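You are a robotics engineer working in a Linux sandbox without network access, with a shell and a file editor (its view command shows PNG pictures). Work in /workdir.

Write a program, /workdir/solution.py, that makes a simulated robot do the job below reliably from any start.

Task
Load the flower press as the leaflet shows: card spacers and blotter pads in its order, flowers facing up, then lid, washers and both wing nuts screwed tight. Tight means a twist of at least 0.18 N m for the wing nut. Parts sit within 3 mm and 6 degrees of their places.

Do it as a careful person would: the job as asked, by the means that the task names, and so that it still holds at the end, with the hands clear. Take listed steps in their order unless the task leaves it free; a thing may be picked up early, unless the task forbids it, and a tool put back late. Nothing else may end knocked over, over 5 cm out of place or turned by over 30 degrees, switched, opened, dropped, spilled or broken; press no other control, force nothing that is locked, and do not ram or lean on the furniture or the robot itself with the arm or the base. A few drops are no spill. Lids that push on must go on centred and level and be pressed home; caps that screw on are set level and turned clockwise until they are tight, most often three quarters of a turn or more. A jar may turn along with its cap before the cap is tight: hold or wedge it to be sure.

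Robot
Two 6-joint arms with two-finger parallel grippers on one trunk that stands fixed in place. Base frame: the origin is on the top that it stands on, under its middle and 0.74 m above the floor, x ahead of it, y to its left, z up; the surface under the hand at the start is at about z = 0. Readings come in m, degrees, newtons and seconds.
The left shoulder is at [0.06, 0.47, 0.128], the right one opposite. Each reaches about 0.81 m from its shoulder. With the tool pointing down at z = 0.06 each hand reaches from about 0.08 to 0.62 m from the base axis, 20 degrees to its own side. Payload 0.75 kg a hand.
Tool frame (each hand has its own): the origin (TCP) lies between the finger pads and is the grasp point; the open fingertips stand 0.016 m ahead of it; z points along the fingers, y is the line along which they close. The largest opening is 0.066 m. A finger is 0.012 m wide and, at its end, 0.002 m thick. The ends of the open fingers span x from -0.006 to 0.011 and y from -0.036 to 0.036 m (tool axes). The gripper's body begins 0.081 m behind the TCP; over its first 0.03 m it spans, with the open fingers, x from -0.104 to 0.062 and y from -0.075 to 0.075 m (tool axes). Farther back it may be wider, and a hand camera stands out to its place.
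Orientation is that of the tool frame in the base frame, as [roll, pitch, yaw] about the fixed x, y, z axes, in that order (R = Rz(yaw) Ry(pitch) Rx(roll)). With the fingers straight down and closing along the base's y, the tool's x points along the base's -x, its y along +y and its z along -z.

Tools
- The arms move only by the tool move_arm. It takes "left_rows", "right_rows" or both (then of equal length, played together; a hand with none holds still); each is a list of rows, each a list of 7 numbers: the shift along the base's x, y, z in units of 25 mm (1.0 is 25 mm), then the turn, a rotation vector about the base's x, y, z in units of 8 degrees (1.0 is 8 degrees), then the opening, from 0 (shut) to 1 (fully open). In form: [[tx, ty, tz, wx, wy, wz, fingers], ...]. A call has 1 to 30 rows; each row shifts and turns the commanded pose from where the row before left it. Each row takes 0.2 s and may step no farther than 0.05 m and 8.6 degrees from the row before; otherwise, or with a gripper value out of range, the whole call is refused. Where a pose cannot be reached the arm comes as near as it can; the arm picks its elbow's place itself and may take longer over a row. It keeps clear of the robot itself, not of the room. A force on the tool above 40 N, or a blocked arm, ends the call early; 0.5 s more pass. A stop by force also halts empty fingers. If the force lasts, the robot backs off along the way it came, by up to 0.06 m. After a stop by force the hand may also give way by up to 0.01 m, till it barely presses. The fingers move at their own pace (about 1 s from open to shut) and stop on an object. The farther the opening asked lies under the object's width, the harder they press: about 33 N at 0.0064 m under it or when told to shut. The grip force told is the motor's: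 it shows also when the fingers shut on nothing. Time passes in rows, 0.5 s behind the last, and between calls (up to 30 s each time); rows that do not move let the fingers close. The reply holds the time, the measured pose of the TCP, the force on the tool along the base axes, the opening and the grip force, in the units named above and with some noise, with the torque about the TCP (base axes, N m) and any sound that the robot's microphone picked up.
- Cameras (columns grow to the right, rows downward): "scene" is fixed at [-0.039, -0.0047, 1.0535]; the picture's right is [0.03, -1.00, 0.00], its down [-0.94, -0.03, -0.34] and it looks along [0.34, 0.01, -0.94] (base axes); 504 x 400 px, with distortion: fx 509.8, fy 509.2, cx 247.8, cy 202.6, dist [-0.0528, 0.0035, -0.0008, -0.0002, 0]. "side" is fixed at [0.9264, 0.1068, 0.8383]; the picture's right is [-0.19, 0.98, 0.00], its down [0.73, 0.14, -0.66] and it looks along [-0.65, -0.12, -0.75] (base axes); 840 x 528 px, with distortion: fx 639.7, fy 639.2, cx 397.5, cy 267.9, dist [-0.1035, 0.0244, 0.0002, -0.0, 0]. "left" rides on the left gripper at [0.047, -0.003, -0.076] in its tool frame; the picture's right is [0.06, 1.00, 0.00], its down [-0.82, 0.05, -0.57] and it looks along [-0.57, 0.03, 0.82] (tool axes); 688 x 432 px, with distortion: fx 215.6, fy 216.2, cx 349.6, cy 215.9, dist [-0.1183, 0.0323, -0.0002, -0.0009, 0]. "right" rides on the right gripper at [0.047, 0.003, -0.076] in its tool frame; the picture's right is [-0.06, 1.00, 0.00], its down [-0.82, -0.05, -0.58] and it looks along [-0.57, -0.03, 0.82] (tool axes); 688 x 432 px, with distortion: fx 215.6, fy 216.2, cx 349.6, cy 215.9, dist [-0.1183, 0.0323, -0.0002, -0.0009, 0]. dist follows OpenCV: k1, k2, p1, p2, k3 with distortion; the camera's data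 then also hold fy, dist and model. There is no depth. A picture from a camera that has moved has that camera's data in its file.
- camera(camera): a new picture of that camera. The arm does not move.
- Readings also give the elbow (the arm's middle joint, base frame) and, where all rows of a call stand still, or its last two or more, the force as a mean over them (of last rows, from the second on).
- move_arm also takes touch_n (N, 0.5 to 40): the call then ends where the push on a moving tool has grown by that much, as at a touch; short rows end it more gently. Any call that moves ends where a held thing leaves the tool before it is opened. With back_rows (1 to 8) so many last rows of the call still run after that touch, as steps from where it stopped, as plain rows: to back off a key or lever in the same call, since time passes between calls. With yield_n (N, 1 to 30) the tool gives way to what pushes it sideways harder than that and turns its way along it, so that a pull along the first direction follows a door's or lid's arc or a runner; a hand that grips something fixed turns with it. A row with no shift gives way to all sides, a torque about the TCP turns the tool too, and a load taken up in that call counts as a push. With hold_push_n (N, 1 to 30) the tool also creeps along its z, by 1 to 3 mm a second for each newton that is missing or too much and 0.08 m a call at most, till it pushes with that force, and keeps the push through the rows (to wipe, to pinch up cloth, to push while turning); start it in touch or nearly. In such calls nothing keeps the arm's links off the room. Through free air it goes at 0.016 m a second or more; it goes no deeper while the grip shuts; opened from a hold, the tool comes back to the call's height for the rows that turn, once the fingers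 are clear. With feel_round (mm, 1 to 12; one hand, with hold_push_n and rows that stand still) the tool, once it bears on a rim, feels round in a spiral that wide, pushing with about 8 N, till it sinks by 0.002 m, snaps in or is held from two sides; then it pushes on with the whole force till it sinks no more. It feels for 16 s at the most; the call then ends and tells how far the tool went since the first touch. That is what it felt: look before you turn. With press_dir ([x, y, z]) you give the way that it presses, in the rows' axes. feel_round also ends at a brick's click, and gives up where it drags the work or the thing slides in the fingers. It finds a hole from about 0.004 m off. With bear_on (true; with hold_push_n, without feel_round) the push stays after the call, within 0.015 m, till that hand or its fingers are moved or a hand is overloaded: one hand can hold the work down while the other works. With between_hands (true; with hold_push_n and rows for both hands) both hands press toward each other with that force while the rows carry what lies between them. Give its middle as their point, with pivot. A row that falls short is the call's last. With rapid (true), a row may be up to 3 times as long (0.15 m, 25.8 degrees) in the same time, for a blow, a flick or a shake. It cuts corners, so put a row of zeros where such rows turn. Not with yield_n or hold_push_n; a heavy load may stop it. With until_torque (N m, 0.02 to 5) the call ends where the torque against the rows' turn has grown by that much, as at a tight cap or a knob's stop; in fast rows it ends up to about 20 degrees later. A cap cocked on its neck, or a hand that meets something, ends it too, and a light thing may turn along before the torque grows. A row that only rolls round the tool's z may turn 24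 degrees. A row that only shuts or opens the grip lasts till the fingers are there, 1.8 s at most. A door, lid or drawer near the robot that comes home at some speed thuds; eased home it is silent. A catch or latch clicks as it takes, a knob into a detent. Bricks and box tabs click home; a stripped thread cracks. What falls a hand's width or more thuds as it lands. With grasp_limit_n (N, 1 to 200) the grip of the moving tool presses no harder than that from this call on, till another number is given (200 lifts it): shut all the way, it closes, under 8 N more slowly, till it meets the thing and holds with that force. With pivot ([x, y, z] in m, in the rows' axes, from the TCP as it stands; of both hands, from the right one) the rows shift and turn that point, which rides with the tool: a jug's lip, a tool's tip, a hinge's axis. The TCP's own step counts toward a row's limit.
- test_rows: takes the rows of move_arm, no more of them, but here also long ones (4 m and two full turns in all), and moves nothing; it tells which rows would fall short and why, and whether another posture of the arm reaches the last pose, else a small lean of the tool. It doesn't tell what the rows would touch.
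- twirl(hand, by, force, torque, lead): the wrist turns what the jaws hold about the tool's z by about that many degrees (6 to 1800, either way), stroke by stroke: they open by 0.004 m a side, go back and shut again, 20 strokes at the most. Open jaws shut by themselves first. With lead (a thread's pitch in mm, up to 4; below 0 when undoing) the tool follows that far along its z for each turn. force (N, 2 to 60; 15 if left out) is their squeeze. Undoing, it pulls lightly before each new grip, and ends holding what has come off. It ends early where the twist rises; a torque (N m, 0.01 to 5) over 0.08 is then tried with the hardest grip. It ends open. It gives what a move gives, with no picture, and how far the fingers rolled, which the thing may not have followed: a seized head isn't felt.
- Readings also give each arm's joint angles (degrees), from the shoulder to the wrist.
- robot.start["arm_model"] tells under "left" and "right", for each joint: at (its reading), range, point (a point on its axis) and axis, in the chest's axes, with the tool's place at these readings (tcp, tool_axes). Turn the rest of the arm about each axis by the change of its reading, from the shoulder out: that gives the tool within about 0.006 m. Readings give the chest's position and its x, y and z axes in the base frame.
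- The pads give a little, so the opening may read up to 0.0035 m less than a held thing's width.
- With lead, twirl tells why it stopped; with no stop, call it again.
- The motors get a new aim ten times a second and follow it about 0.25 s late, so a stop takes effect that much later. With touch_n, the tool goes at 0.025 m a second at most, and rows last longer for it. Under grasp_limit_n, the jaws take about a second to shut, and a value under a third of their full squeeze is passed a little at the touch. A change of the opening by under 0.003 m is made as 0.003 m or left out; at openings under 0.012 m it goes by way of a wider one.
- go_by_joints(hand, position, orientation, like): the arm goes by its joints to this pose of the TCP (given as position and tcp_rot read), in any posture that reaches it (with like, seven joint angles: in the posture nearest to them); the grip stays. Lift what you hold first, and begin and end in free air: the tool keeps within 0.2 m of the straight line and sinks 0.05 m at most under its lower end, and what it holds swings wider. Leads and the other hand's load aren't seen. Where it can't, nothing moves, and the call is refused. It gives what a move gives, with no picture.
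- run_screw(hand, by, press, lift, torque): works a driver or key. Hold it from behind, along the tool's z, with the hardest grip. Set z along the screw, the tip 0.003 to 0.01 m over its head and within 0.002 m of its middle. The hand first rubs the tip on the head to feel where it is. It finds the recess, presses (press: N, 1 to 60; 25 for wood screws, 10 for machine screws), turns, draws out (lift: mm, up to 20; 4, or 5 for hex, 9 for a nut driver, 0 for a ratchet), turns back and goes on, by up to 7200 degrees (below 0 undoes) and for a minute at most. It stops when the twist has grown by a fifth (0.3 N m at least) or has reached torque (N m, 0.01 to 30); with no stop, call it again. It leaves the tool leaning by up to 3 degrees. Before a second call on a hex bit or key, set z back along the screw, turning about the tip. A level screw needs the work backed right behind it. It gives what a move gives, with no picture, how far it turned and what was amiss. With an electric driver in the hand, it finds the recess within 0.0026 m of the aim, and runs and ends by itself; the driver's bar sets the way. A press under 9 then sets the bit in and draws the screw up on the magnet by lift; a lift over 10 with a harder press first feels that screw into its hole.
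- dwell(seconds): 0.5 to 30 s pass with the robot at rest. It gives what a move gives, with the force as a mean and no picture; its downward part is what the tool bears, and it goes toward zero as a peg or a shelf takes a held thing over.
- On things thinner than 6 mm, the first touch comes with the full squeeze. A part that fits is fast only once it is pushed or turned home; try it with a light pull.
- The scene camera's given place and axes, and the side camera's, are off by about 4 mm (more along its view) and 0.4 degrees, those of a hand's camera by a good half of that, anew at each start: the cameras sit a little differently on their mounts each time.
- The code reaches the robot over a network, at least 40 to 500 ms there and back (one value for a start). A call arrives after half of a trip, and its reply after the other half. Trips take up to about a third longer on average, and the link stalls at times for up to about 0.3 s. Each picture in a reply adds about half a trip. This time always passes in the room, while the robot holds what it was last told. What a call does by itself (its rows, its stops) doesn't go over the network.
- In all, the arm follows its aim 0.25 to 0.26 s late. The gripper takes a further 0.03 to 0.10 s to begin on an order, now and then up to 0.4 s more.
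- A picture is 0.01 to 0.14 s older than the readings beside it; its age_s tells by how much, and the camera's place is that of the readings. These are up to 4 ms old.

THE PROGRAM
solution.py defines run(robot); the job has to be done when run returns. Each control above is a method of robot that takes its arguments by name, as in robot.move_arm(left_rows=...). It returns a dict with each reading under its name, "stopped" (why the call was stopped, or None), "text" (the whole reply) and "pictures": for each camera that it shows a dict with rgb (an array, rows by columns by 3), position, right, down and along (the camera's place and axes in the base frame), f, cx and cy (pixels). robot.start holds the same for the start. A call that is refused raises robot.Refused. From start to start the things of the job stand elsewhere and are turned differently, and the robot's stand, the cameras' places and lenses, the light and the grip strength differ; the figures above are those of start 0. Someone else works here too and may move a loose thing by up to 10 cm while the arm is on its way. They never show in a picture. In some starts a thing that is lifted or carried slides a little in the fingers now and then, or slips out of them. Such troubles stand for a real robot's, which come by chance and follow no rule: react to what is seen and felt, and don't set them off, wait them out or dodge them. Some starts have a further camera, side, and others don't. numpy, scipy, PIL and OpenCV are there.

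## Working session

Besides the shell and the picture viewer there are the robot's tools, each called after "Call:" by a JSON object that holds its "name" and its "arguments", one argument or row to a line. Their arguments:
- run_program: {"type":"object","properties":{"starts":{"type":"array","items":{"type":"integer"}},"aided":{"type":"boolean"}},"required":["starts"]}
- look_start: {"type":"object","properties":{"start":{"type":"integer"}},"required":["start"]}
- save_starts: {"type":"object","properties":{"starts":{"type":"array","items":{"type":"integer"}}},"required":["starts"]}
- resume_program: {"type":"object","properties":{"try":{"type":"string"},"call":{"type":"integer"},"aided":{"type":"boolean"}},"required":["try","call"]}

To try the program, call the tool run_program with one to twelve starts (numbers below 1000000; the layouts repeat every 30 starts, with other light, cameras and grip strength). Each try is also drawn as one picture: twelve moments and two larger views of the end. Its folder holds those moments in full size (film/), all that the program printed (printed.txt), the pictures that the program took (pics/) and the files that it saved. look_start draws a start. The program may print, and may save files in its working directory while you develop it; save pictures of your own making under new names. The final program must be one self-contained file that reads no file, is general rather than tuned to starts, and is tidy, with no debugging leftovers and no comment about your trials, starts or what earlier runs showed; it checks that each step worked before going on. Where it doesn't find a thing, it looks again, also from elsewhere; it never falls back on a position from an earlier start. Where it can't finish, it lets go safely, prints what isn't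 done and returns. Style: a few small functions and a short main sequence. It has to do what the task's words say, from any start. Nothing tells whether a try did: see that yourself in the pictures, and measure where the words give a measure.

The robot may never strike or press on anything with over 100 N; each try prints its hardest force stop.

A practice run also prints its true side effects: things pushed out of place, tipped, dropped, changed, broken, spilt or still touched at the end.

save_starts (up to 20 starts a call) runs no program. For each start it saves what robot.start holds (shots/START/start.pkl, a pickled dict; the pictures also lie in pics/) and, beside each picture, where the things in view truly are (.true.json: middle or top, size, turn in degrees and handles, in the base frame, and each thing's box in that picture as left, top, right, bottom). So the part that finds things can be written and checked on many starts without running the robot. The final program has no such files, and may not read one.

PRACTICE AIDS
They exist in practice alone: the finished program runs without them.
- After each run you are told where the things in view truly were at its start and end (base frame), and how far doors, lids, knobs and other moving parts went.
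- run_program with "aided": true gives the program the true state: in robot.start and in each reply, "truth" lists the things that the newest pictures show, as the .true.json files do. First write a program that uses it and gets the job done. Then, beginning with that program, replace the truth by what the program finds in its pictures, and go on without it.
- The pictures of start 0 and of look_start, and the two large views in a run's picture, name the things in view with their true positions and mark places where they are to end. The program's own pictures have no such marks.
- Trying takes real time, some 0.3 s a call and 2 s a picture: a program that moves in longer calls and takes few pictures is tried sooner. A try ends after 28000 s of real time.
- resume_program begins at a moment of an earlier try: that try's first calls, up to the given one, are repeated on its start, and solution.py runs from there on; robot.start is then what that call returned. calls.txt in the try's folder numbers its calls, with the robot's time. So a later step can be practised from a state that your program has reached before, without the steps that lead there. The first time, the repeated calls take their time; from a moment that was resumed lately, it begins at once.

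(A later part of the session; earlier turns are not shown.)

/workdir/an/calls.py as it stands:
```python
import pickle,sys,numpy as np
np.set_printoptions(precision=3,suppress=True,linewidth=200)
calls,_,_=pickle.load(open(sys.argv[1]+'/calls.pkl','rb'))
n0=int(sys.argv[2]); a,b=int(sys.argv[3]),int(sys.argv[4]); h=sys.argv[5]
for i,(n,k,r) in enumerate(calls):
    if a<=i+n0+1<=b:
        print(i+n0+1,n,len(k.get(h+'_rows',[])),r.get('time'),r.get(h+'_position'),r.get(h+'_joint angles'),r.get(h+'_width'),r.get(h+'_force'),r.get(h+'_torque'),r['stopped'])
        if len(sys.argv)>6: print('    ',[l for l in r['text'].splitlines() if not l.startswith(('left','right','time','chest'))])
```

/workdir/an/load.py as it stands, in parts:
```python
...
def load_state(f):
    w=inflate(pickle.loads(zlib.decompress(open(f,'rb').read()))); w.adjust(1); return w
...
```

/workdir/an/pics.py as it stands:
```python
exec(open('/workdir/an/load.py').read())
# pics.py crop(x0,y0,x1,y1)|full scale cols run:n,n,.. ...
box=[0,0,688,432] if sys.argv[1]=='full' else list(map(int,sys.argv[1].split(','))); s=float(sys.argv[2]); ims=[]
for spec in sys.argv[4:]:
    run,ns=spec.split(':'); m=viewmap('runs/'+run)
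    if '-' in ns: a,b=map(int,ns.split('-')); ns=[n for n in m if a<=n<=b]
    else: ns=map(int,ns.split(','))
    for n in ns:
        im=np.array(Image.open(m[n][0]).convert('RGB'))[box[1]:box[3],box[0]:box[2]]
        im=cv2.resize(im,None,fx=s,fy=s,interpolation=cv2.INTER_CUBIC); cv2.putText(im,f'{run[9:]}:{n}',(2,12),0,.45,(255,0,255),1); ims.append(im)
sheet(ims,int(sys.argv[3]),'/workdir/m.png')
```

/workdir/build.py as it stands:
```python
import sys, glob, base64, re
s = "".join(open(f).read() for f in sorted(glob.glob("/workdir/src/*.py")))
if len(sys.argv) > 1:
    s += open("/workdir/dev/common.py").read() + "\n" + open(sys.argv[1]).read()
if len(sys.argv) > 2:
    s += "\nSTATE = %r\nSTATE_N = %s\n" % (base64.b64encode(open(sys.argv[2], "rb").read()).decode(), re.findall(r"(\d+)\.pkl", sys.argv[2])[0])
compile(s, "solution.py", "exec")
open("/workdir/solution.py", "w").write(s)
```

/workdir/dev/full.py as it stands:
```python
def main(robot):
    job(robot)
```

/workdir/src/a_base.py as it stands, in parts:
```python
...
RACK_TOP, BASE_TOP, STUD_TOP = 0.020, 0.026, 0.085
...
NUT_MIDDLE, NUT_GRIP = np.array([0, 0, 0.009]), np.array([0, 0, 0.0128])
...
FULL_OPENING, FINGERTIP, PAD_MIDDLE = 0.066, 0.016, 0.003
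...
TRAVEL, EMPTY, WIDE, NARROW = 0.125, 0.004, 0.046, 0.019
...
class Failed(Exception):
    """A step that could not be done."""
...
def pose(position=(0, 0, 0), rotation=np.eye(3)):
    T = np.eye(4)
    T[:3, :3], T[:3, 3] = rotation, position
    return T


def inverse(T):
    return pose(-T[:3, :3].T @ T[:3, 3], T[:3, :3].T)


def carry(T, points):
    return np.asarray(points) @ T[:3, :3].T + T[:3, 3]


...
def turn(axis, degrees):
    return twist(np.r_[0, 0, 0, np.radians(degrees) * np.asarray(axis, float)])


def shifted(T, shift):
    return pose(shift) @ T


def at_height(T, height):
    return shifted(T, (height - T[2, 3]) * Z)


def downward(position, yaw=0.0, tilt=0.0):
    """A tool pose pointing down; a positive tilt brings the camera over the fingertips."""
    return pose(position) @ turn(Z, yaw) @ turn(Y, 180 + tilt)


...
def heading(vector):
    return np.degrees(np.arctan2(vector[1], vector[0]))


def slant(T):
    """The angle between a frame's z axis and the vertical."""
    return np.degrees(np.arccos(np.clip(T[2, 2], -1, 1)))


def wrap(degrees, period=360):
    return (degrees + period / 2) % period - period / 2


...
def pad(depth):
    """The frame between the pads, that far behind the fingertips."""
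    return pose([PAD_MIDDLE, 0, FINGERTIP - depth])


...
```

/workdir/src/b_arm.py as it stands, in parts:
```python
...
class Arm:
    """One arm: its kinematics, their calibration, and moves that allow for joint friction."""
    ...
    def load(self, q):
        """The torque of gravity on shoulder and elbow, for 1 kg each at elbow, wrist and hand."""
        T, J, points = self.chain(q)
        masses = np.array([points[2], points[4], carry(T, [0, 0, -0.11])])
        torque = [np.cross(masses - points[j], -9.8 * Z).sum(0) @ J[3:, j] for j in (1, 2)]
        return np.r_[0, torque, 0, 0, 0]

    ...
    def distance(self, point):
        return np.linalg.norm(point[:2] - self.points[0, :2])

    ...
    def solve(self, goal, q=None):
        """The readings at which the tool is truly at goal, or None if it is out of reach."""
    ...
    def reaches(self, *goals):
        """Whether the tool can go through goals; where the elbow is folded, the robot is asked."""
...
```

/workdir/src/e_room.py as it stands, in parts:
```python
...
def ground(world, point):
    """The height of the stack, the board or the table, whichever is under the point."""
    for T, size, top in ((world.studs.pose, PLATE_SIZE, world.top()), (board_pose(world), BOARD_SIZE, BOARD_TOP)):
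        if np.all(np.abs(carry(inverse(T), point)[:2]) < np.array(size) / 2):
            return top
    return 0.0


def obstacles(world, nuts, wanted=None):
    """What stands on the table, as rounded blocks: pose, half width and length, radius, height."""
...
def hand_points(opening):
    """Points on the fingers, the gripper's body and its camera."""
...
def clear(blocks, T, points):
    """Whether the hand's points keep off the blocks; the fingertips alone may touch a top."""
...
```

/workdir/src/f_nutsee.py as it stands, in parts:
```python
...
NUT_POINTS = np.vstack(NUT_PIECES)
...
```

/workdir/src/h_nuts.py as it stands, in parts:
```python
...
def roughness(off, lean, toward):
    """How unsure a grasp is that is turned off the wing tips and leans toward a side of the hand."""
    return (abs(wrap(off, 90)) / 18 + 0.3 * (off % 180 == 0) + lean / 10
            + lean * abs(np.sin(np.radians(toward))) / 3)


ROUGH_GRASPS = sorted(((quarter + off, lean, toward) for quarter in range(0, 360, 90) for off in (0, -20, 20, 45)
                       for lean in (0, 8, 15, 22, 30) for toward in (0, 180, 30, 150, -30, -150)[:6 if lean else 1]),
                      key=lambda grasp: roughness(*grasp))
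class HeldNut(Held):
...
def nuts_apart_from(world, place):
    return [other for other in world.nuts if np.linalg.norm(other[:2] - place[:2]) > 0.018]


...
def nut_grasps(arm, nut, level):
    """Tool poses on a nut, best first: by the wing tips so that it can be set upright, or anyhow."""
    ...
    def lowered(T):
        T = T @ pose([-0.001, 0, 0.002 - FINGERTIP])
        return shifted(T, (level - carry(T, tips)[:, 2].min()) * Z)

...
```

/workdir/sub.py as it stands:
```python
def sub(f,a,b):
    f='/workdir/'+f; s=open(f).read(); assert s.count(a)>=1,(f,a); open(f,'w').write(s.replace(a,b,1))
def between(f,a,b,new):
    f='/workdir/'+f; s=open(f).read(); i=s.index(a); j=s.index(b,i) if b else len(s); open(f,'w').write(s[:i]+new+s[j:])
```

View /workdir/m.png

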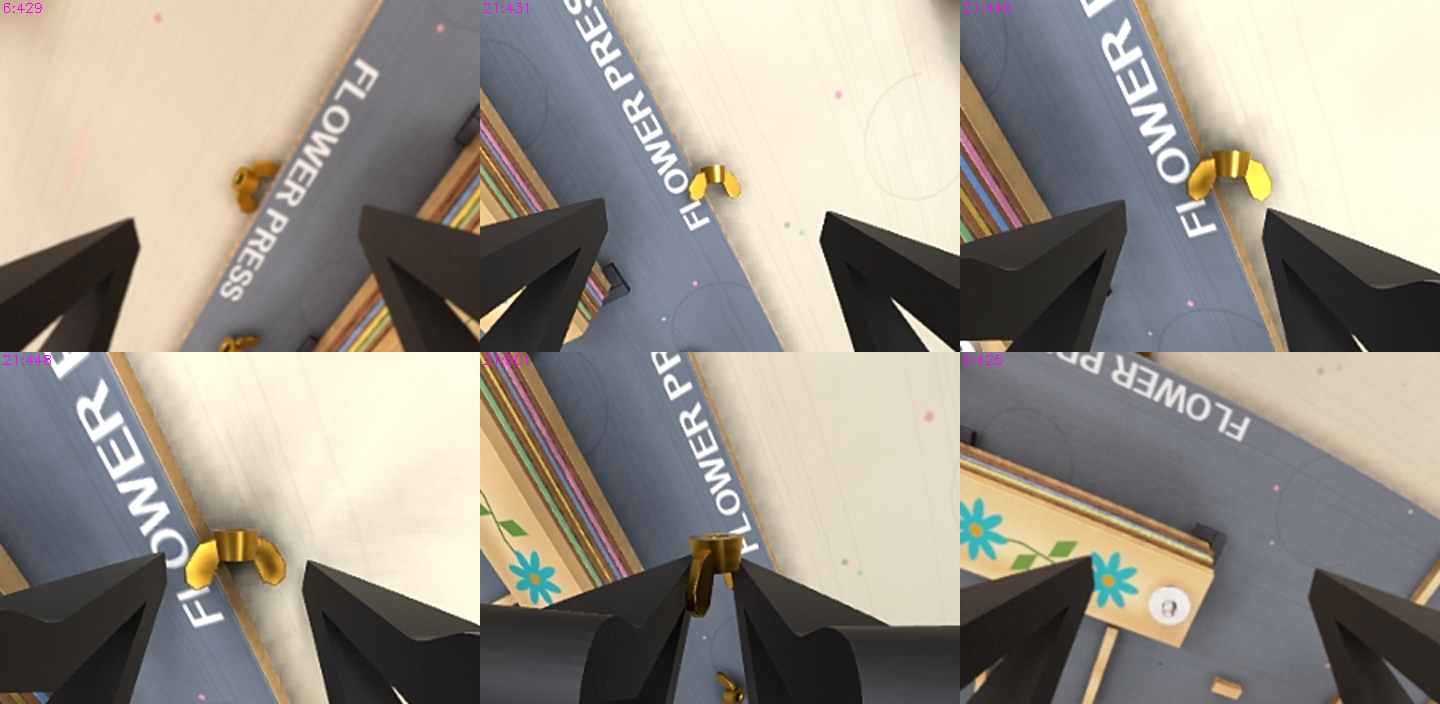

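```bash
cd /workdir; awk -F'[][ ]' '$2>=412 && $2<=475' runs/021_start4/log.txt | grep -v "in hand" | cut -c1-220; echo; awk -F'[][ ]' '$2>=432 && $2<=480' runs/021_start5/log.txt | grep -v "in hand"| cut -c1-220
```

```text
[412 654] nuts [array([207.5,  -9.5,   7. ]), array([ 342.  , -215.75,   19.  ])]
[412 654] STEP fasten_nut (1,)
[412 654] studs-base [8.31 3.63] 4 cal 1.747
[415 660] nuts [array([ 342.  , -215.75,   19.  ]), array([207.7 , -10.17,   7.  ])]
[415 660] nut [208.78  -9.74   6.28] tilt 96.67 axis -49.69 roll -15.3 fit 0.9059 [([0.333, -0.217, 0.017], -170.0, 115), ([0.201, -0.011, 0.006], 42.0, 98)]
[418 666] nuts [array([ 342.  , -215.75,   19.  ]), array([206.83, -10.79,   7.  ])]
[418 666] nut [208.67  -9.7    6.17] tilt 96.63 axis -49.29 roll -14.17 fit 0.908 [([0.333, -0.217, 0.017], -170.0, 115), ([0.201, -0.011, 0.006], 42.0, 98)]
[421 670] nuts [array([ 342.  , -215.75,   19.  ]), array([206.71, -11.09,   7.  ])]
[421 670] nut [208.7   -9.71   6.13] tilt 96.66 axis -49.33 roll -13.56 fit 0.916 [([0.333, -0.217, 0.017], -170.0, 115), ([0.201, -0.011, 0.006], 42.0, 98)]
[421 670] grasp yaw 42.28 lean 0 opening 0.02807
[425 678] gripped nut 0.0113 [ 0.29 -0.04  0.02  1.99 -1.18 -6.66] [-0.3  0.5  6.1]
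[428 682] holding [0.97 5.46 8.81] tilt 96.71 [([0.333, -0.217, 0.017], -170.0, 115), ([0.203, -0.013, 0.112], 32.0, 97)]
[428 682] set down [188.4 200.    0. ] lean 0.3195 nut 96.98 [  65.26    4.13  128.9     1.7    47.21 -104.05]
[435 700] down [ 0.11  0.17  1.28 -0.09  2.82 -1.55] [-0.5  0.9  7.9] 96.96
[441 716] nuts [array([ 342.  , -215.75,   19.  ]), array([231.48, 156.12,  19.  ])]
[441 716] SETBACK fasten_nut (1,) the wing nut is not where it was
[449 724] nuts [array([ 342.  , -215.75,   19.  ]), array([244.56, 150.32,  19.  ])]
[451 728] SOUND thud
[453 729] nuts [array([ 342.  , -215.75,   19.  ]), array([276.05, 143.28,  19.  ])]
[453 729] SETBACK fasten_nut (1,) the wing nut is not where it was
[461 738] nuts [array([ 342.  , -215.75,   19.  ]), array([276.07, 143.53,  19.  ])]
[464 741] nuts [array([ 342.  , -215.75,   19.  ]), array([276.86, 142.96,  19.  ])]
[464 741] nut [278.14 144.55  16.99] tilt 115.6 axis 33.87 roll -0.03911 fit 0.8309 [([0.333, -0.217, 0.017], -170.0, 115), ([0.273, 0.142, 0.017], -57.0, 115)]
[467 747] nuts [array([ 342.  , -215.75,   19.  ]), array([277.26, 143.68,  19.  ])]
[467 747] nut [278.42 144.66  16.9 ] tilt 115.5 axis 33.83 roll 0.02118 fit 0.8594 [([0.333, -0.217, 0.017], -170.0, 115), ([0.273, 0.142, 0.017], -57.0, 115)]
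[471 752] nuts [array([ 342.  , -215.75,   19.  ]), array([277.32, 144.1 ,  19.  ])]
[471 752] nut [278.52 144.81  16.84] tilt 115.6 axis 33.76 roll -0.04269 fit 0.874 [([0.333, -0.217, 0.017], -170.0, 115), ([0.273, 0.142, 0.017], -57.0, 115)]
[471 752] grasp yaw 33.78 lean 20 opening 0.0426
[475 760] gripped nut 0.0328 [ 0.31 -0.13 -0.09  4.19 -0.4   3.03] [1.7 1.4 7.1]

[432 687] nuts [array([ 214.36, -211.5 ,    7.  ]), array([259.05, -42.52,  19.  ])]
[432 687] STEP fasten_nut (1,)
[432 687] studs-base [ 1.12 -0.08] 4 cal 2.54
[436 696] nuts [array([258.78, -42.58,  19.  ]), array([ 214.47, -211.62,    7.  ])]
[436 696] nut [260.35 -43.39  16.86] tilt 114.7 axis 21.2 roll 0.01022 fit 0.8677 [([0.259, -0.044, 0.017], 111.0, 115), ([0.213, -0.213, 0.008], 14.0, 82)]
[440 709] nuts [array([ 214.47, -211.62,    7.  ]), array([311.48, -24.56,  19.  ]), array([259.79, -42.98,  19.  ])]
[440 709] nut [260.17 -43.2   17.09] tilt 114.9 axis 20.19 roll 0.7006 fit 0.8775 [([0.259, -0.044, 0.017], 111.0, 115), ([0.213, -0.213, 0.008], 14.0, 82)]
[444 720] nuts [array([ 214.47, -211.62,    7.  ]), array([311.48, -24.56,  19.  ]), array([257.17, -44.06,  19.  ])]
[444 720] nut [260.09 -43.29  16.9 ] tilt 115.5 axis 20.35 roll 0.02051 fit 0.8863 [([0.259, -0.044, 0.017], 111.0, 115), ([0.213, -0.213, 0.008], 14.0, 82)]
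[444 720] grasp yaw 20.34 lean 0 opening 0.0426
[448 728] gripped nut 0.0329 [-1.1  -0.86  0.69  0.03  0.89 -0.42] [ 0.2 -0.9  6. ]
[452 733] holding [13.83 -0.17  6.57] tilt 115.5 [([0.259, -0.044, 0.114], 112.0, 114), ([0.213, -0.213, 0.008], 14.0, 82)]
[452 733] set down [ 181.13 -130.      0.  ] lean 0.4287 nut 115.6 [ 71.08  13.59 115.85  -3.59  51.45 167.38]
[459 750] down [-0.63 -1.11  0.51 -4.04  5.61 -9.2 ] [0.7 0.6 3.5] 115.8
[464 758] nuts [array([ 214.47, -211.62,    7.  ]), array([ 181.13, -130.  ,    7.  ])]
[464 758] SETBACK fasten_nut (1,) the wing nut is not where it was
[472 767] nuts [array([ 214.47, -211.62,    7.  ]), array([ 181.13, -130.  ,    7.  ])]
[475 773] nuts [array([ 181.62, -127.51,    7.  ]), array([ 215.19, -212.23,    7.  ])]
[475 773] nut [ 182.02 -129.06    4.98] tilt 115.3 axis -90.53 roll 0.02575 fit 0.8935 [([0.181, -0.129, 0.005], 0.0, 115), ([0.213, -0.213, 0.008], 14.0, 82)]
[478 779] nuts [array([ 182.18, -128.04,    7.  ]), array([ 214.85, -212.35,    7.  ])]
[478 779] nut [ 181.92 -129.34    5.02] tilt 115.8 axis -90.66 roll 0.003064 fit 0.9041 [([0.181, -0.129, 0.005], 0.0, 115), ([0.213, -0.213, 0.008], 14.0, 82)]
```

```bash
cd /workdir; grep -n "in hand" runs/021_start4/log.txt | head -4; python3 an/pics.py 170,20,530,300 1.25 4 021_start4:421-453 021_start5:464,472; python3 an/calls.py runs/021_start4 0 431 452 left t 2>&1 | cut -c1-200 | head -40
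```

```text
142:[428 682] in hand 0.8808 [   1.91   -2.62   -0.02   -0.61    0.51 -117.64]
145:[432 694] in hand 0.9032 [ -0.85   0.74  -0.01   0.11  -0.62 -62.22]
162:[478 764] in hand 0.9066 [-0.32  0.19  0.05 -0.54 -0.33 -1.7 ]
165:[482 776] in hand 0.9119 [-0.33 -0.03  0.09 -0.04 34.91  9.02]
431 dwell 0 694.1 [0.1808, 0.1975, 0.1261] [65.0, -7.8, 0.0, 118.8, 1.8, 69.1, -104.3] 0.0112 [1.0, -1.3, 0.6] [0.01, 0.0, 0.0] None
     []
432 camera 0 None None None None None None None
     ['taken']
433 move_arm 10 697.4 [0.1812, 0.1975, 0.0243] [65.0, 3.5, 0.0, 128.3, 1.9, 49.2, -104.0] 0.0112 [0.2, 0.5, 0.2] [0.0, -0.03, -0.06] None
     []
434 move_arm 2 698.5 [0.1811, 0.196, 0.0274] [65.4, 2.9, 0.0, 128.3, 1.5, 49.0, -103.5] 0.0112 [-0.1, 0.1, -1.8] [0.0, -0.03, 0.02] None
     []
435 move_arm 5 700.3 [0.1815, 0.1951, 0.0172] [65.4, 4.5, 0.0, 128.8, 1.5, 46.9, -103.7] 0.0112 [-0.5, 0.9, 7.9] [0.06, 0.07, -0.01] None
     []
436 move_arm 2 701.8 [0.1824, 0.1923, 0.0176] [65.4, 4.4, 0.0, 128.8, 1.7, 46.2, -103.7] 0.0357 [0.3, -3.2, 6.1] [0.11, 0.03, -0.02] None
     []
437 move_arm 9 704.4 [0.1809, 0.1939, 0.1257] [65.3, -7.5, 0.0, 118.6, 1.6, 68.4, -103.9] 0.0361 [-0.9, -0.3, -1.6] [-0.03, 0.01, 0.0] None
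     []
438 move_arm 30 711.3 [0.1807, 0.1984, 0.1286] [59.4, -6.6, 0.0, 117.7, 10.5, 71.9, 52.1] 0.066 [-0.7, 1.1, -0.5] [-0.07, 0.01, -0.07] None
     []
439 move_arm 12 714.4 [0.1806, 0.1983, 0.1297] [58.5, -6.5, 0.0, 117.5, 11.9, 72.4, 76.2] 0.066 [-0.5, 1.6, -0.6] [0.02, -0.02, -0.04] None
     []
440 dwell 0 715.6 [0.1808, 0.1982, 0.1298] [58.5, -6.5, 0.0, 117.5, 11.9, 72.4, 76.2] 0.066 [-0.6, 1.3, -0.4] [0.04, 0.0, -0.03] None
     []
441 camera 0 None None None None None None None
     ['taken']
442 dwell 0 717.2 [0.1809, 0.1981, 0.1299] [58.5, -6.5, 0.0, 117.5, 11.9, 72.4, 76.2] 0.066 [-0.5, 0.5, -1.0] [0.01, -0.03, -0.07] None
     []
443 move_arm 2 718.4 [0.181, 0.198, 0.13] [58.5, -6.5, 0.0, 117.4, 11.9, 72.4, 76.2] 0.066 [-0.3, 0.3, -0.8] [0.02, 0.02, -0.04] None
     []
444 move_arm 2 719.5 [0.1811, 0.1979, 0.1301] [58.4, -6.5, 0.0, 117.4, 11.9, 72.4, 76.2] 0.066 [0.0, -0.2, 0.1] [0.04, 0.01, -0.01] None
     []
445 move_arm 4 721.0 [0.1806, 0.199, 0.1631] [58.4, -8.9, 0.0, 113.3, 11.6, 78.5, 77.5] 0.066 [-0.6, -0.7, -1.6] [-0.04, 0.03, -0.02] None
     []
446 go_by_joints 0 722.0 [0.1807, 0.1991, 0.1633] [58.4, -8.9, 0.0, 113.3, 11.6, 78.5, 77.5] 0.066 [-0.3, 0.1, -0.6] [-0.02, -0.01, -0.01] None
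     []
447 move_arm 2 723.1 [0.1807, 0.1991, 0.1634] [58.4, -8.9, 0.0, 113.3, 11.6, 78.5, 77.5] 0.066 [-0.5, -0.4, -1.2] [-0.01, -0.04, 0.02] None
     []
448 dwell 0 724.3 [0.1808, 0.199, 0.1634] [58.4, -8.9, 0.0, 113.3, 11.6, 78.5, 77.5] 0.066 [-0.8, 0.2, 0.1] [0.0, 0.0, 0.01] None
     []
449 camera 0 None None None None None None None
     ['taken']
450 move_arm 7 727.0 [0.2376, 0.1488, 0.1312] [54.8, 3.0, 0.0, 106.0, 12.3, 69.6, 102.6] 0.066 [-1.6, 2.0, -0.7] [0.0, -0.01, -0.01] None
     []
```

View /workdir/m.png

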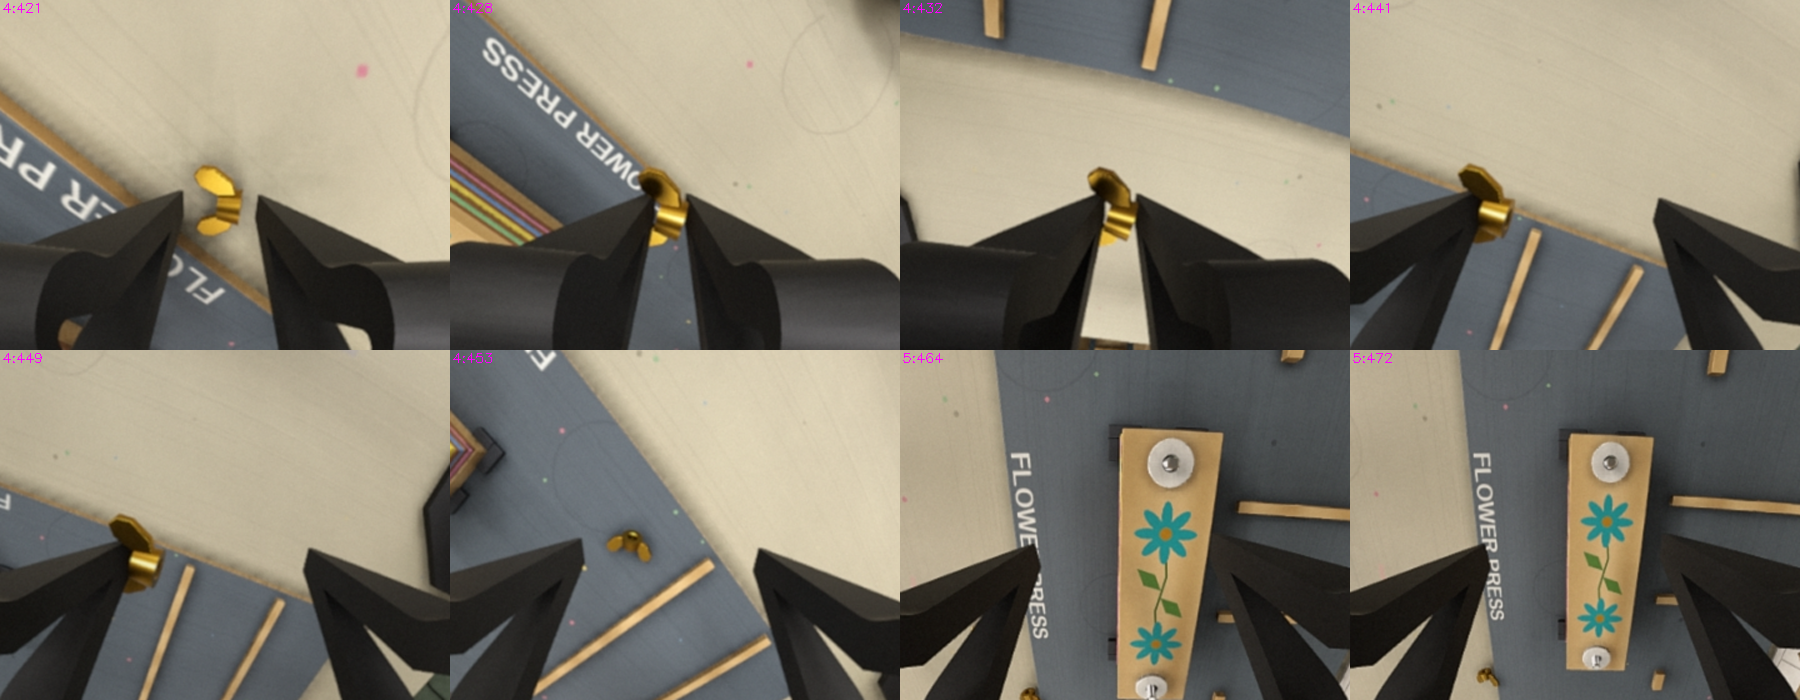

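```bash
cd /workdir; for s in 3 4 5 9 10 11 14 17 21 27; do echo "== $s"; grep -E "\] (grasp yaw|gripped nut|set down|SETBACK fast|STEP fast|SOUND)|\] nut " runs/021_start$s/log.txt | python3 -c "
import sys,re
last='';o=''
for l in sys.stdin:
    l=l.strip()
    if '] nut ' in l: last=re.sub(r'\s+',' ',l.split('] nut ')[1].split(' fit')[0])
    elif 'grasp yaw' in l: o=last+' | '+l.split('] ',1)[1]
    elif 'gripped' in l: print('  ',l.split(']')[0]+']',o,'| w',l.split()[4])
    elif 'set down' in l: print('        ->',re.sub(r'\s+',' ',l.split('set down')[1].rsplit('[',1)[0]))
    else: print(l[:100])
"; done
```

```text
== 3
[421 639] STEP fasten_nut (-1,)
   [436 665] [206.69 54. 5.52] tilt 99.54 axis -6.718 roll -7.444 | grasp yaw -5.459 lean 5.545 opening 0.04263 | w 0.0329
        ->  [333.16 -85.83 71.2 ] lean 72 nut 22.29 
   [461 728] [329.64 -82.14 80.81] tilt 0.02952 axis 0.05614 roll -0.01896 | grasp yaw -219.9 lean 8.538e-07 opening 0.0426 | w 0.0329
[524 894] STEP fasten_nut (1,)
   [542 933] [256.08 53.54 17.24] tilt 116.9 axis -150.8 roll -0.06218 | grasp yaw -150.8 lean 20 opening 0.0426 | w 0.0329
        ->  [333.89 -26.09 71.2 ] lean 76 nut 20.76 
   [567 989] [333.61 -22.96 81.15] tilt 0.04571 axis 90.02 roll -0.0003923 | grasp yaw -89.49 lean 0 opening 0.0426 | w 0.0329
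== 4
[412 654] STEP fasten_nut (1,)
   [425 678] [208.7 -9.71 6.13] tilt 96.66 axis -49.33 roll -13.56 | grasp yaw 42.28 lean 0 opening 0.02807 | w 0.0113
        ->  [188.4 200. 0. ] lean 0.3195 nut 96.98 
[441 716] SETBACK fasten_nut (1,) the wing nut is not where it was
[451 728] SOUND thud
[453 729] SETBACK fasten_nut (1,) the wing nut is not where it was
   [475 760] [278.52 144.81 16.84] tilt 115.6 axis 33.76 roll -0.04269 | grasp yaw 33.78 lean 20 opening 0.0426 | w 0.0328
        ->  [338.36 -21.32 71.2 ] lean 76 nut 19.44 
   [504 821] [337.56 -16.09 79.92] tilt 0.06411 axis -87.13 roll -0.004006 | grasp yaw 89.29 lean 0 opening 0.0426 | w 0.0328
[566 978] STEP fasten_nut (-1,)
   [581 1011] [ 342.87 -214.52 16.8 ] tilt 115 axis 100.4 roll 0.01648 | grasp yaw -259.6 lean 12 opening 0.0426 | w 0.0328
        ->  [337.67 -80.31 71.2 ] lean 76 nut 26.88 
   [606 1069] [337.46 -85.16 81.02] tilt 0.0449 axis -87.15 roll -0.002847 | grasp yaw 89.21 lean 0 opening 0.0426 | w 0.0328
== 5
[432 687] STEP fasten_nut (1,)
   [448 728] [260.09 -43.29 16.9 ] tilt 115.5 axis 20.35 roll 0.02051 | grasp yaw 20.34 lean 0 opening 0.0426 | w 0.0329
        ->  [ 181.13 -130. 0. ] lean 0.4287 nut 115.6 
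[464 758] SETBACK fasten_nut (1,) the wing nut is not where it was
   [485 791] [ 181.96 -129.49 5.04] tilt 116.3 axis -90.61 roll 0.02389 | grasp yaw -90.62 lean 20 opening 0.0426 | w 0.0329
        ->  [332.18 -25.15 71.2 ] lean 72 nut 23.79 
   [513 850] [328.8 -27.09 80.15] tilt 0.07316 axis -132.8 roll 0.008799 | grasp yaw 40.31 lean 0 opening 0.0426 | w 0.0329
[578 1020] STEP fasten_nut (-1,)
   [592 1051] [ 213.64 -212.41 9.15] tilt 81.7 axis -79.53 roll 29.58 | grasp yaw -4.782 lean 0 opening 0.03275 | w 0.0144
        ->  [ 181.13 -200. 0. ] lean 0.1979 nut 81.58 
   [615 1088] [ 182.45 -203.96 5.03] tilt 116 axis -87.98 roll 0.04583 | grasp yaw -88 lean 20 opening 0.0426 | w 0.0329
        ->  [332.36 -85.18 71.2 ] lean 76 nut 19.84 
   [641 1152] [333.44 -88.41 81.16] tilt 0.05292 axis -106.1 roll 0.01351 | grasp yaw 88.69 lean 0 opening 0.0426 | w 0.0329
== 9
[399 776] STEP fasten_nut (1,)
   [417 835] [ 210.41 -120.45 6.98] tilt 94.39 axis 53.94 roll -18.47 | grasp yaw -194.6 lean 0 opening 0.0334 | w 0.012
        ->  [ 182.8 -200. 0. ] lean 0.6379 nut 93.98 
   [443 895] [ 264.18 -155.57 16.93] tilt 115.8 axis 49.03 roll 0.01751 | grasp yaw 49.02 lean 8 opening 0.0426 | w 0.0328
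        ->  [ 182.8 -130. 0. ] lean 7.817 nut 115.8 
   [467 950] [ 183.01 -129.41 4.96] tilt 115.4 axis -92.43 roll 0.03392 | grasp yaw -92.45 lean 20 opening 0.0426 | w 0.0328
        ->  [334.21 -25.22 71.2 ] lean 76 nut 19.03 
   [496 1020] [332.71 -27.8 80.11] tilt 0.0489 axis -147 roll 0.004524 | grasp yaw 27.73 lean 0 opening 0.0426 | w 0.0328
[556 1202] STEP fasten_nut (-1,)
   [572 1237] [ 184.53 -201.98 5.98] tilt 98.21 axis -96.56 roll -13.99 | grasp yaw -94.5 lean 8.213 opening 0.04225 | w 0.0324
        ->  [333.86 -85.11 71.2 ] lean 76 nut 14.08 
   [601 1315] [334.32 -85.67 80.98] tilt 0.04234 axis -168.4 roll -0.03855 | grasp yaw 77.18 lean 0 opening 0.0426 | w 0.0328
== 10
[397 693] STEP fasten_nut (1,)
   [415 724] [ 229.47 -129.97 17.09] tilt 116.9 axis -38.67 roll -0.00639 | grasp yaw -38.66 lean 12 opening 0.0426 | w 0.0328
        ->  [328.56 -32.74 71.2 ] lean 76 nut 28.8 
   [440 785] [325.42 -37.08 80.69] tilt 0.02188 axis -139.6 roll -2.461e-05 | grasp yaw 40.43 lean 0 opening 0.0426 | w 0.0328
        ->  [328.7 -24.54 71.2 ] lean 0.4714 nut 0.1214 
   [470 852] [327.4 -24.7 80.94] tilt 0.0291 axis -85.06 roll -0.002554 | grasp yaw -90.09 lean 8.538e-07 opening 0.0426 | w 0.0328
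[544 1059] STEP fasten_nut (-1,)
   [564 1092] [ 196.57 -399.15 6. ] tilt 97.26 axis 42.43 roll 14.53 | grasp yaw 20.54 lean 8 opening 0.04174 | w 0.0302
        ->  [ 178.99 -270. 0. ] lean 7.546 nut 96.61 
   [594 1148] [ 179.55 -268.55 6.2 ] tilt 96.61 axis -89.67 roll 14.65 | grasp yaw -91.4 lean 6.611 opening 0.04216 | w 0.0325
        ->  [327.74 -84.55 71.2 ] lean 76 nut 14.01 
   [621 1217] [328.26 -86.19 81.09] tilt 0.05628 axis -75.18 roll -0.003302 | grasp yaw -258.5 lean 0 opening 0.0426 | w 0.0328
== 11
[386 651] STEP fasten_nut (-1,)
   [400 682] [183.15 -52.09 5.81] tilt 98.74 axis 87.63 roll 5.47 | grasp yaw 86.78 lean 8.742 opening 0.04267 | w 0.0329
        ->  [329.37 -33.64 71.2 ] lean 76 nut 14.14 
   [427 749] [331.33 -36.17 80.79] tilt 0.05524 axis -89.47 roll -0.000442 | grasp yaw -269.9 lean 8.538e-07 opening 0.0426 | w 0.0329
[488 915] STEP fasten_nut (1,)
   [503 948] [173.99 67.83 5.78] tilt 98.16 axis 62.45 roll -11.07 | grasp yaw 64.06 lean 8.155 opening 0.04247 | w 0.0329
        ->  [329.57 26.05 71.2 ] lean 76 nut 13.87 
[507 956] SOUND thud
[507 956] SETBACK fasten_nut (1,) stopped in row 12 (left hand): the held thing left the tool
   [527 994] [203.7 17.93 5.86] tilt 98.09 axis -96.19 roll -13.86 | grasp yaw -4.175 lean 0 opening 0.02823 | w 0.0109
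        ->  [178.93 200. 0. ] lean 0.1412 nut 98.29 
[543 1032] SETBACK fasten_nut (1,) the wing nut is not where it was
   [568 1079] [346.5 16. 80.61] tilt 0.02525 axis 100.3 roll -0.01003 | grasp yaw -56.3 lean 0 opening 0.0426 | w 0.0329
== 14
[431 659] STEP fasten_nut (-1,)
   [446 692] [216.58 -33.02 17.29] tilt 115.1 axis -156.3 roll 0.8081 | grasp yaw -156.7 lean 8 opening 0.04263 | w 0.033
        ->  [280.6 14.83 71.2 ] lean 76 nut 30.93 
   [474 758] [281.97 8.19 80.99] tilt 0.03469 axis -140 roll 0.0269 | grasp yaw -269.2 lean 0 opening 0.0426 | w 0.033
[538 925] STEP fasten_nut (1,)
   [553 962] [280.54 164.31 16.83] tilt 113.5 axis -14.92 roll -0.7959 | grasp yaw 75.43 lean 0 opening 0.02905 | w 0.0112
        ->  [130.63 200. 0. ] lean 0.3055 nut 113.4 
   [587 1024] [131.17 203.05 5.03] tilt 116.4 axis 87.73 roll 0.01378 | grasp yaw 87.72 lean 20 opening 0.0426 | w 0.033
        ->  [281.81 74.16 71.2 ] lean 76 nut 20.06 
   [616 1097] [282.92 75.77 81.1 ] tilt 0.03478 axis -177.8 roll 0.03474 | grasp yaw 89.45 lean 0 opening 0.0426 | w 0.033
== 17
[476 720] STEP fasten_nut (1,)
   [489 752] [147.05 50.33 6.14] tilt 95.93 axis 97.46 roll -0.908 | grasp yaw -172.4 lean 15 opening 0.02797 | w 0.0105
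        ->  [129.69 200. 0. ] lean 15.14 nut 95.64 
   [519 804] [131.2 202.37 6.23] tilt 96.02 axis 89.98 roll 15.81 | grasp yaw 88.27 lean 6.077 opening 0.04211 | w 0.0327
[520 806] SETBACK fasten_nut (1,) stopped in row 9 (left hand): the held thing left the tool
   [540 840] [115.21 182.3 4.77] tilt 115.3 axis 93.54 roll 0.02548 | grasp yaw 3.529 lean 8 opening 0.02905 | w 0.0108
        ->  [129.69 200. 0. ] lean 8.025 nut 115.8 
   [565 880] [129.89 201.38 6.13] tilt 96.91 axis 96.42 roll 14.01 | grasp yaw 4.688 lean 8 opening 0.0281 | w 0.0108
        ->  [129.69 200. 0. ] lean 7.887 nut 97.11 
   [589 918] [129.9 201.56 5.94] tilt 97.15 axis 91.93 roll 14.69 | grasp yaw -270 lean 7.153 opening 0.04217 | w 0.0327
        ->  [279.42 -25.44 71.2 ] lean 76 nut 13.79 
   [619 988] [278.66 -24.42 80.69] tilt 0.04247 axis 105.2 roll 0.001502 | grasp yaw -76.79 lean 0 opening 0.0426 | w 0.033
[683 1148] STEP fasten_nut (-1,)
   [697 1176] [ 131.82 -227.9 5.89] tilt 98.8 axis 134.8 roll 5.548 | grasp yaw -226.1 lean 3.197 opening 0.04267 | w 0.033
        ->  [279.64 -85.49 71.2 ] lean 76 nut 26.3 
   [724 1234] [279.99 -89.5 81.15] tilt 0.05079 axis -122.7 roll -0.02478 | grasp yaw 86.54 lean 0 opening 0.0426 | w 0.033
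== 21
[428 746] STEP fasten_nut (-1,)
[431 750] SETBACK fasten_nut (-1,) there is no room to grasp a wing nut
[448 778] SETBACK fasten_nut (-1,) there is no room to grasp a wing nut
[459 797] SETBACK fasten_nut (-1,) there is no room to grasp a wing nut
[476 824] SETBACK fasten_nut (-1,) there is no room to grasp a wing nut
   [498 863] [216.27 51.56 8.98] tilt 79.51 axis 67.15 roll -30.43 | grasp yaw 60.91 lean 15.43 opening 0.04223 | w 0.0113
        ->  [179.15 270. 0. ] lean 16.03 nut 57.43 
   [526 914] [290.34 163.8 16.68] tilt 114.3 axis -14.77 roll -0.04302 | grasp yaw -14.75 lean 20 opening 0.0426 | w 0.0328
        ->  [330.34 -36.14 71.2 ] lean 72 nut 22.16 
   [555 985] [325.77 -33.85 80.84] tilt 0.02951 axis -36.07 roll -0.002338 | grasp yaw -220.6 lean 0 opening 0.0426 | w 0.0328
[616 1161] STEP fasten_nut (1,)
[621 1175] SETBACK fasten_nut (1,) the wing nut is not where it was
   [642 1209] [162.8 233.7 6.21] tilt 97.2 axis -122.7 roll 14.25 | grasp yaw -124.6 lean 7.204 opening 0.04221 | w 0.0323
        ->  [330. 23.89 71.2 ] lean 76 nut 14.26 
   [670 1274] [329.14 25.75 80.72] tilt 0.02834 axis 52.61 roll -0.02267 | grasp yaw -74.26 lean 0 opening 0.0426 | w 0.0328
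== 27
[390 732] STEP fasten_nut (-1,)
   [403 758] [ 163.66 -258.06 5.99] tilt 97.2 axis 15.5 roll -14.74 | grasp yaw 17.41 lean 7.197 opening 0.04216 | w 0.0326
        ->  [290.8 -34.31 71.2 ] lean 76 nut 14.08 
   [432 833] [291.73 -36.99 80.76] tilt 0.02288 axis -150.6 roll -0.01731 | grasp yaw 78.59 lean 1.207e-06 opening 0.0426 | w 0.033
[494 1011] STEP fasten_nut (1,)
   [514 1066] [158.82 292.71 5.72] tilt 98.72 axis 38.88 roll -13.19 | grasp yaw -49.06 lean 0 opening 0.02829 | w 0.0118
        ->  [140.17 270. 0. ] lean 0.8807 nut 99.32 
   [541 1114] [141.25 267.82 6.05] tilt 97.65 axis 97.49 roll 14.12 | grasp yaw -264.4 lean 7.645 opening 0.04223 | w 0.0326
        ->  [290.69 25.82 71.2 ] lean 76 nut 13.78 
   [567 1185] [291.75 27.81 81.16] tilt 0.04301 axis 103.1 roll 0.0004659 | grasp yaw -77.51 lean 0 opening 0.0426 | w 0.033
```

```bash
cd /workdir; cp -r src src_bak_ctx6; python3 - <<'E'
from sub import *
between('src/h_nuts.py','def roughness(','class HeldNut','''# Ways to pinch a lying nut: the turn from the line of the wings, the pads' place on the nut, a rank.
# A finger never goes between the wings, for the nut would wedge on it.
PINCHES = [(quarter + off, np.array([x, 0, z]), rank + abs(off) / 18) for off in (0, -20, 20)
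           for quarter, x, z, rank in ((0, 0, 0.0128, 0.0), (0, 0, 0.0095, 0.6), (0, 0, 0.007, 1.6),
                                       (90, -0.0105, 0.009, 1.0), (90, 0.0105, 0.009, 1.0))]
LEANS = [(0, 0, 0.0)] + [(lean, toward, lean / 10 + lean * abs(np.sin(np.radians(toward))) / 3)
                         for lean in (8, 15, 22, 30) for toward in (0, 180, 30, 150, -30, -150)]


''')
between('src/h_nuts.py','    for off, lean, toward in ROUGH_GRASPS:','def lookout_on','''    for (off, place, _), (lean, toward, _) in sorted(product(PINCHES, LEANS), key=lambda ways: ways[0][2] + ways[1][2]):
        for flip in (0, 180):
            T = turn(carry(turn(Z, yaw + off + toward), Y), lean) @ downward((0, 0, 0), yaw + off + flip)
            T[:3, 3] = carry(nut, place)
            yield lowered(T @ pose(np.mean(pinched(T, nut, 0.0)) * Y))


def pinched(T, nut, middle=PAD_MIDDLE):
    """From where to where the nut reaches across the fingers, as far as it lies in their way."""
    points = carry(inverse(T) @ nut, NUT_POINTS)
    across = points[np.abs(points[:, 0] - middle) < 0.013, 1]
    return np.array([across.min(), across.max()])


def nut_grasp(world, arm, nut):
    """The best grasp that the hand has room and reach for, with the opening for it."""
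    middle = carry(nut, NUT_MIDDLE)
    blocks = obstacles(world, nuts_apart_from(world, middle))
    for T in nut_grasps(arm, nut, ground(world, middle)):
        opening = 2 * np.abs(pinched(T, nut)).max() + 0.009
        if clear(blocks, T, hand_points(opening)) and arm.reaches(at_height(T, TRAVEL), T):
            return T, opening
    raise Failed("there is no room to grasp a wing nut")


''')
E
python3 build.py dev/full.py; cat > an/natural.py <<'E'
__name__='x'
exec(open('/workdir/an/load.py').read())
import time
log=lambda *a:None
w=load_state(glob.glob('runs/021_start6/state_nut_order*')[0]); w.nuts=[]; w.fastened=[]
Arm.reaches=lambda s,*g: all((q:=s.solve(T)) is not None and q[2]<np.radians(146) for T in g)
w.present=[]
def place_kit(b):
    w.stack[0].pose=pose([b[0],b[1],BASE_TOP]); w.studs.pose=pose([b[0],b[1],STUD_TOP]); w.middle=np.array([b[0],b[1],0])
def true_nut(t,edge):
    c=np.array(t['centre']); best=None
    for roll in np.arange(-40,40.1,1):
      for sgn in (1,):
        T=turn(Z,t['yaw'])@turn(X,t['tilt'])@turn(Z,roll)
        T=turn(Z,t['yaw']-heading(T[:3,0]))@T
        T=shifted(T,c-carry(T,NUT_MIDDLE)); P=carry(T,NUT_POINTS)
        g=np.where(P[:,0]>edge+.001,.012,0)
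        e=abs((P[:,2]-g).min())+1e-6*abs(roll)
        if t['tilt']==115: e+=abs(roll)
        if t['tilt']==98: e+=abs(abs(roll)-15)
        if best is None or e<best[0]: best=e,T,roll
    return best[1],best[2]
rng=np.random.default_rng(0)
def kind(T,N):
    R=inverse(N)@T@pad(0.002)
    return '%.0f/%.0f/%.0f,%.0f'%(wrap(heading(T[:3,1])-heading(N[:3,0]),180),180-slant(T),R[0,3]*1e3,R[2,3]*1e3)
if __name__=='x' and len(sys.argv)>1:
  for n in map(int,sys.argv[1:]):
    things=json.load(open(f'/workdir/shots/{n}/pics/000_scene.true.json'))
    things=things if isinstance(things,list) else things.get('things',things)
    b=[t for t in things if t['name']=='press base'][0]['centre']; place_kit(b)
    for t in [t for t in things if t['name']=='wing nut']:
        N,roll=true_nut(t,b[0]-.105); out=[]; t0=time.time()
        for arm in w.arms:
            if arm.distance(N[:3,3])>.535: continue
            out.append(arm.name[0]+':')
            for dx in (-.0015,0,.0015):
                try: T,o=nut_grasp(w,arm,shifted(N,dx*X)); out.append(kind(T,shifted(N,dx*X)))
                except Failed: out.append('X')
        print(n,np.round((np.array(t['centre'])-[b[0]-.105,b[1],0])*1e3)[:2],t['yaw'],t['tilt'],roll,' '.join(out),'%.1fs'%(time.time()-t0))
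E
python3 an/natural.py $(seq 0 29)
```

```text
0 [-20. 141.] 159.0 98 -15.0 l: 90/0/9,9 90/0/9,9 90/0/9,9 0.2s
0 [-13.   6.] -90.0 115 0.0 l: -0/0/0,12 -0/0/0,12 -0/0/0,12 r: -0/0/0,12 -0/8/0,11 -0/8/0,11 0.6s
1 [-29. -74.] -163.0 98 -15.0 r: 0/8/1,11 0/0/1,15 -90/0/-7,10 0.1s
1 [ 19. -20.] 98.0 115 0.0 r: 0/12/-0,11 0/12/-0,11 0/12/-0,11 0.1s
2 [ 60. -31.] 96.0 115 0.0 r: -0/15/-0,11 -0/15/-0,11 -0/15/-0,8 0.1s
2 [ -19. -350.] -121.0 98 -15.0 r: 70/22/11,12 70/22/11,12 17/30/-0,14 2.7s
3 [ 28. 110.] -61.0 115 0.0 l: 0/20/0,11 0/20/0,11 0/20/0,11 0.0s
3 [-21. 110.] 87.0 98 -15.0 l: -0/4/1,11 -0/4/1,11 -0/4/1,11 0.0s
4 [ 108. -162.] -170.0 115 0.0 r: 0/12/0,11 0/12/0,11 0/12/0,11 0.1s
4 [-24.  44.] 42.0 98 -15.0 l: -90/0/-11,10 -90/0/-11,10 -90/0/-11,10 r: -90/0/-11,10 -90/0/-11,10 -90/0/-11,10 0.2s
5 [34. 11.] 111.0 115 0.0 r: 0/0/0,12 0/0/-0,9 0/0/-0,9 0.2s
5 [ -12. -158.] 14.0 82 26.0 r: -90/0/-13,9 -90/0/-13,9 -90/0/-13,9 0.2s
6 [  35. -106.] 80.0 115 0.0 r: 0/0/-0,12 0/0/-0,12 0/0/-0,12 0.2s
6 [-10.  -6.] 90.0 115 0.0 r: -0/0/0,9 -0/0/0,9 -0/8/-0,9 0.1s
7 [-15. 248.] -5.0 85 -25.0 l: -90/0/-8,8 -90/0/-8,8 -90/0/-8,8 0.1s
7 [ -20. -255.] -76.0 98 -15.0 r: -0/8/1,11 -0/8/1,11 -0/8/1,11 0.0s
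8 [10. 65.] 112.0 115 0.0 l: -0/12/0,11 -0/12/0,11 -0/12/0,11 r: -0/12/0,11 -0/12/0,11 -0/12/0,11 0.1s
8 [ -23. -272.] -63.0 98 -15.0 r: 0/8/1,11 0/8/1,11 0/8/1,11 0.2s
9 [-17. -66.] 145.0 91 0.0 r: -90/0/8,9 -90/0/8,9 -90/0/8,9 0.1s
9 [  36. -101.] 140.0 115 0.0 r: 0/8/0,11 0/8/0,11 0/0/0,12 0.1s
10 [  7. -77.] 51.0 115 0.0 r: -0/12/0,11 -0/12/0,11 -0/12/0,11 0.1s
10 [ -25. -345.] 130.0 98 -15.0 r: -20/22/1,11 -20/22/2,8 -20/22/2,8 3.1s
11 [-41. -48.] 176.0 98 -15.0 r: 0/8/1,11 0/8/1,11 0/8/1,11 0.1s
11 [-49.  72.] 157.0 98 -15.0 l: 0/8/1,11 0/8/1,11 0/8/1,11 0.1s
12 [-16. 137.] 78.0 98 -15.0 l: -0/0/1,11 -0/0/1,8 -0/0/1,8 0.1s
12 [-21.   8.] -78.0 98 -15.0 r: 0/8/1,11 0/8/1,11 0/8/1,11 0.1s
13 [ -15. -167.] -90.0 115 0.0 r: -0/20/0,11 -0/20/0,11 -0/20/0,11 0.1s
13 [23.  0.] -167.0 115 0.0 r: 0/20/0,11 0/20/0,11 0/20/0,11 0.1s
14 [ 42. -78.] -66.0 115 0.0 l: 0/0/-0,12 0/0/0,12 0/0/-0,12 r: 0/12/-0,11 0/12/-0,11 0/12/-0,11 0.4s
14 [103. 119.] 77.0 115 0.0 l: -90/0/9,9 -90/0/9,9 -90/0/9,9 0.2s
15 [ -6. -81.] 33.0 74 36.0 r: -0/19/-1,10 -0/19/-1,10 -0/19/-1,10 0.1s
15 [-53. 160.] 138.0 98 -15.0 l: 0/8/1,11 0/8/1,11 0/8/1,11 0.1s
16 [ 46. 129.] 119.0 115 0.0 l: 0/20/0,11 0/20/0,11 0/20/0,11 0.1s
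16 [-23.  55.] 2.0 98 -15.0 l: -90/0/9,9 -90/0/9,9 -90/0/9,9 0.2s
17 [-28. 106.] -172.0 98 -15.0 l: -90/8/-11,10 -90/8/-11,10 -90/8/-11,10 r: -90/15/-11,9 -90/15/9,9 -90/15/9,9 2.0s
17 [ -42. -173.] -138.0 98 -15.0 r: -0/0/1,11 -0/0/1,11 -0/0/1,11 0.2s
18 [-35.  39.] 52.0 98 -15.0 l: 0/8/1,11 0/8/1,11 0/8/1,11 r: 0/8/1,11 0/8/1,11 0/8/1,11 0.2s
18 [ -36. -139.] -96.0 98 -15.0 r: -0/8/1,11 -0/8/1,11 -0/8/1,11 0.1s
19 [-39.  76.] 1.0 98 -15.0 l: -0/4/1,11 -0/8/1,11 -0/8/1,11 r: -0/8/1,11 -0/8/1,11 -0/8/1,11 0.2s
19 [ -50. -222.] -128.0 98 -15.0 r: -0/8/1,11 -0/8/1,11 -0/8/1,11 0.1s
20 [-18. 253.] 144.0 115 0.0 l: -90/8/9,9 90/0/12,9 90/0/13,9 0.3s
20 [  26. -174.] -104.0 115 0.0 r: 0/20/0,11 0/20/0,11 0/20/0,11 0.1s
21 [-7. 58.] 153.0 78 -29.0 l: -90/0/13,8 -70/0/9,7 -70/0/13,6 0.3s
21 [ 65. 170.] 76.0 115 0.0 l: -0/20/0,11 -0/20/0,11 -0/20/0,11 0.1s
22 [-27. 116.] 178.0 98 -15.0 l: -90/0/-11,10 -90/0/-11,10 -90/0/-11,10 0.1s
22 [ -18. -189.] -177.0 98 -15.0 r: -90/0/9,9 -90/0/9,9 -90/0/9,9 0.2s
23 [-39. 235.] 38.0 98 -15.0 l: 0/8/1,11 0/8/1,11 0/4/1,11 0.1s
23 [-38.  63.] 102.0 98 -15.0 l: 0/8/1,11 0/8/1,11 0/8/1,11 r: 0/8/1,11 0/8/1,11 0/8/1,11 0.2s
24 [  47. -120.] -121.0 115 0.0 r: 0/20/0,11 0/20/0,11 0/20/0,11 0.1s
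24 [ -55. -303.] 136.0 98 -15.0 r: 0/22/0,11 0/22/0,11 0/22/0,11 4.3s
25 [44. 26.] 155.0 115 0.0 l: -90/0/9,9 -90/0/13,9 -90/0/13,9 0.1s
25 [ -14. -104.] 140.0 84 -25.0 r: -90/8/13,9 -90/8/13,9 -70/8/9,7 0.6s
26 [ 14. 154.] 159.0 115 0.0 l: 0/20/-0,11 0/20/-0,11 0/20/-0,11 0.1s
26 [ -18. -253.] 1.0 115 0.0 r: 90/0/9,9 90/8/-12,9 90/8/-12,9 0.4s
27 [-25. 298.] 130.0 98 -15.0 l: -90/8/13,9 -90/8/13,9 -90/8/13,9 1.1s
27 [ -23. -255.] 108.0 98 -15.0 r: -0/8/1,11 -0/8/1,11 -0/8/1,11 0.1s
28 [-64. 119.] -120.0 98 -15.0 l: 0/4/1,11 0/4/1,11 0/4/1,11 0.2s
28 [-52.  60.] -110.0 98 -15.0 l: -0/8/1,11 -0/4/1,11 -0/4/1,11 r: -0/4/1,11 -0/4/1,11 -0/4/1,11 0.2s
29 [  36. -130.] 179.0 115 0.0 r: 0/12/0,11 0/12/0,11 0/12/0,11 0.1s
29 [ 26. -18.] -134.0 115 0.0 r: 0/20/-0,11 0/20/-0,11 0/20/-0,11 0.1s
```

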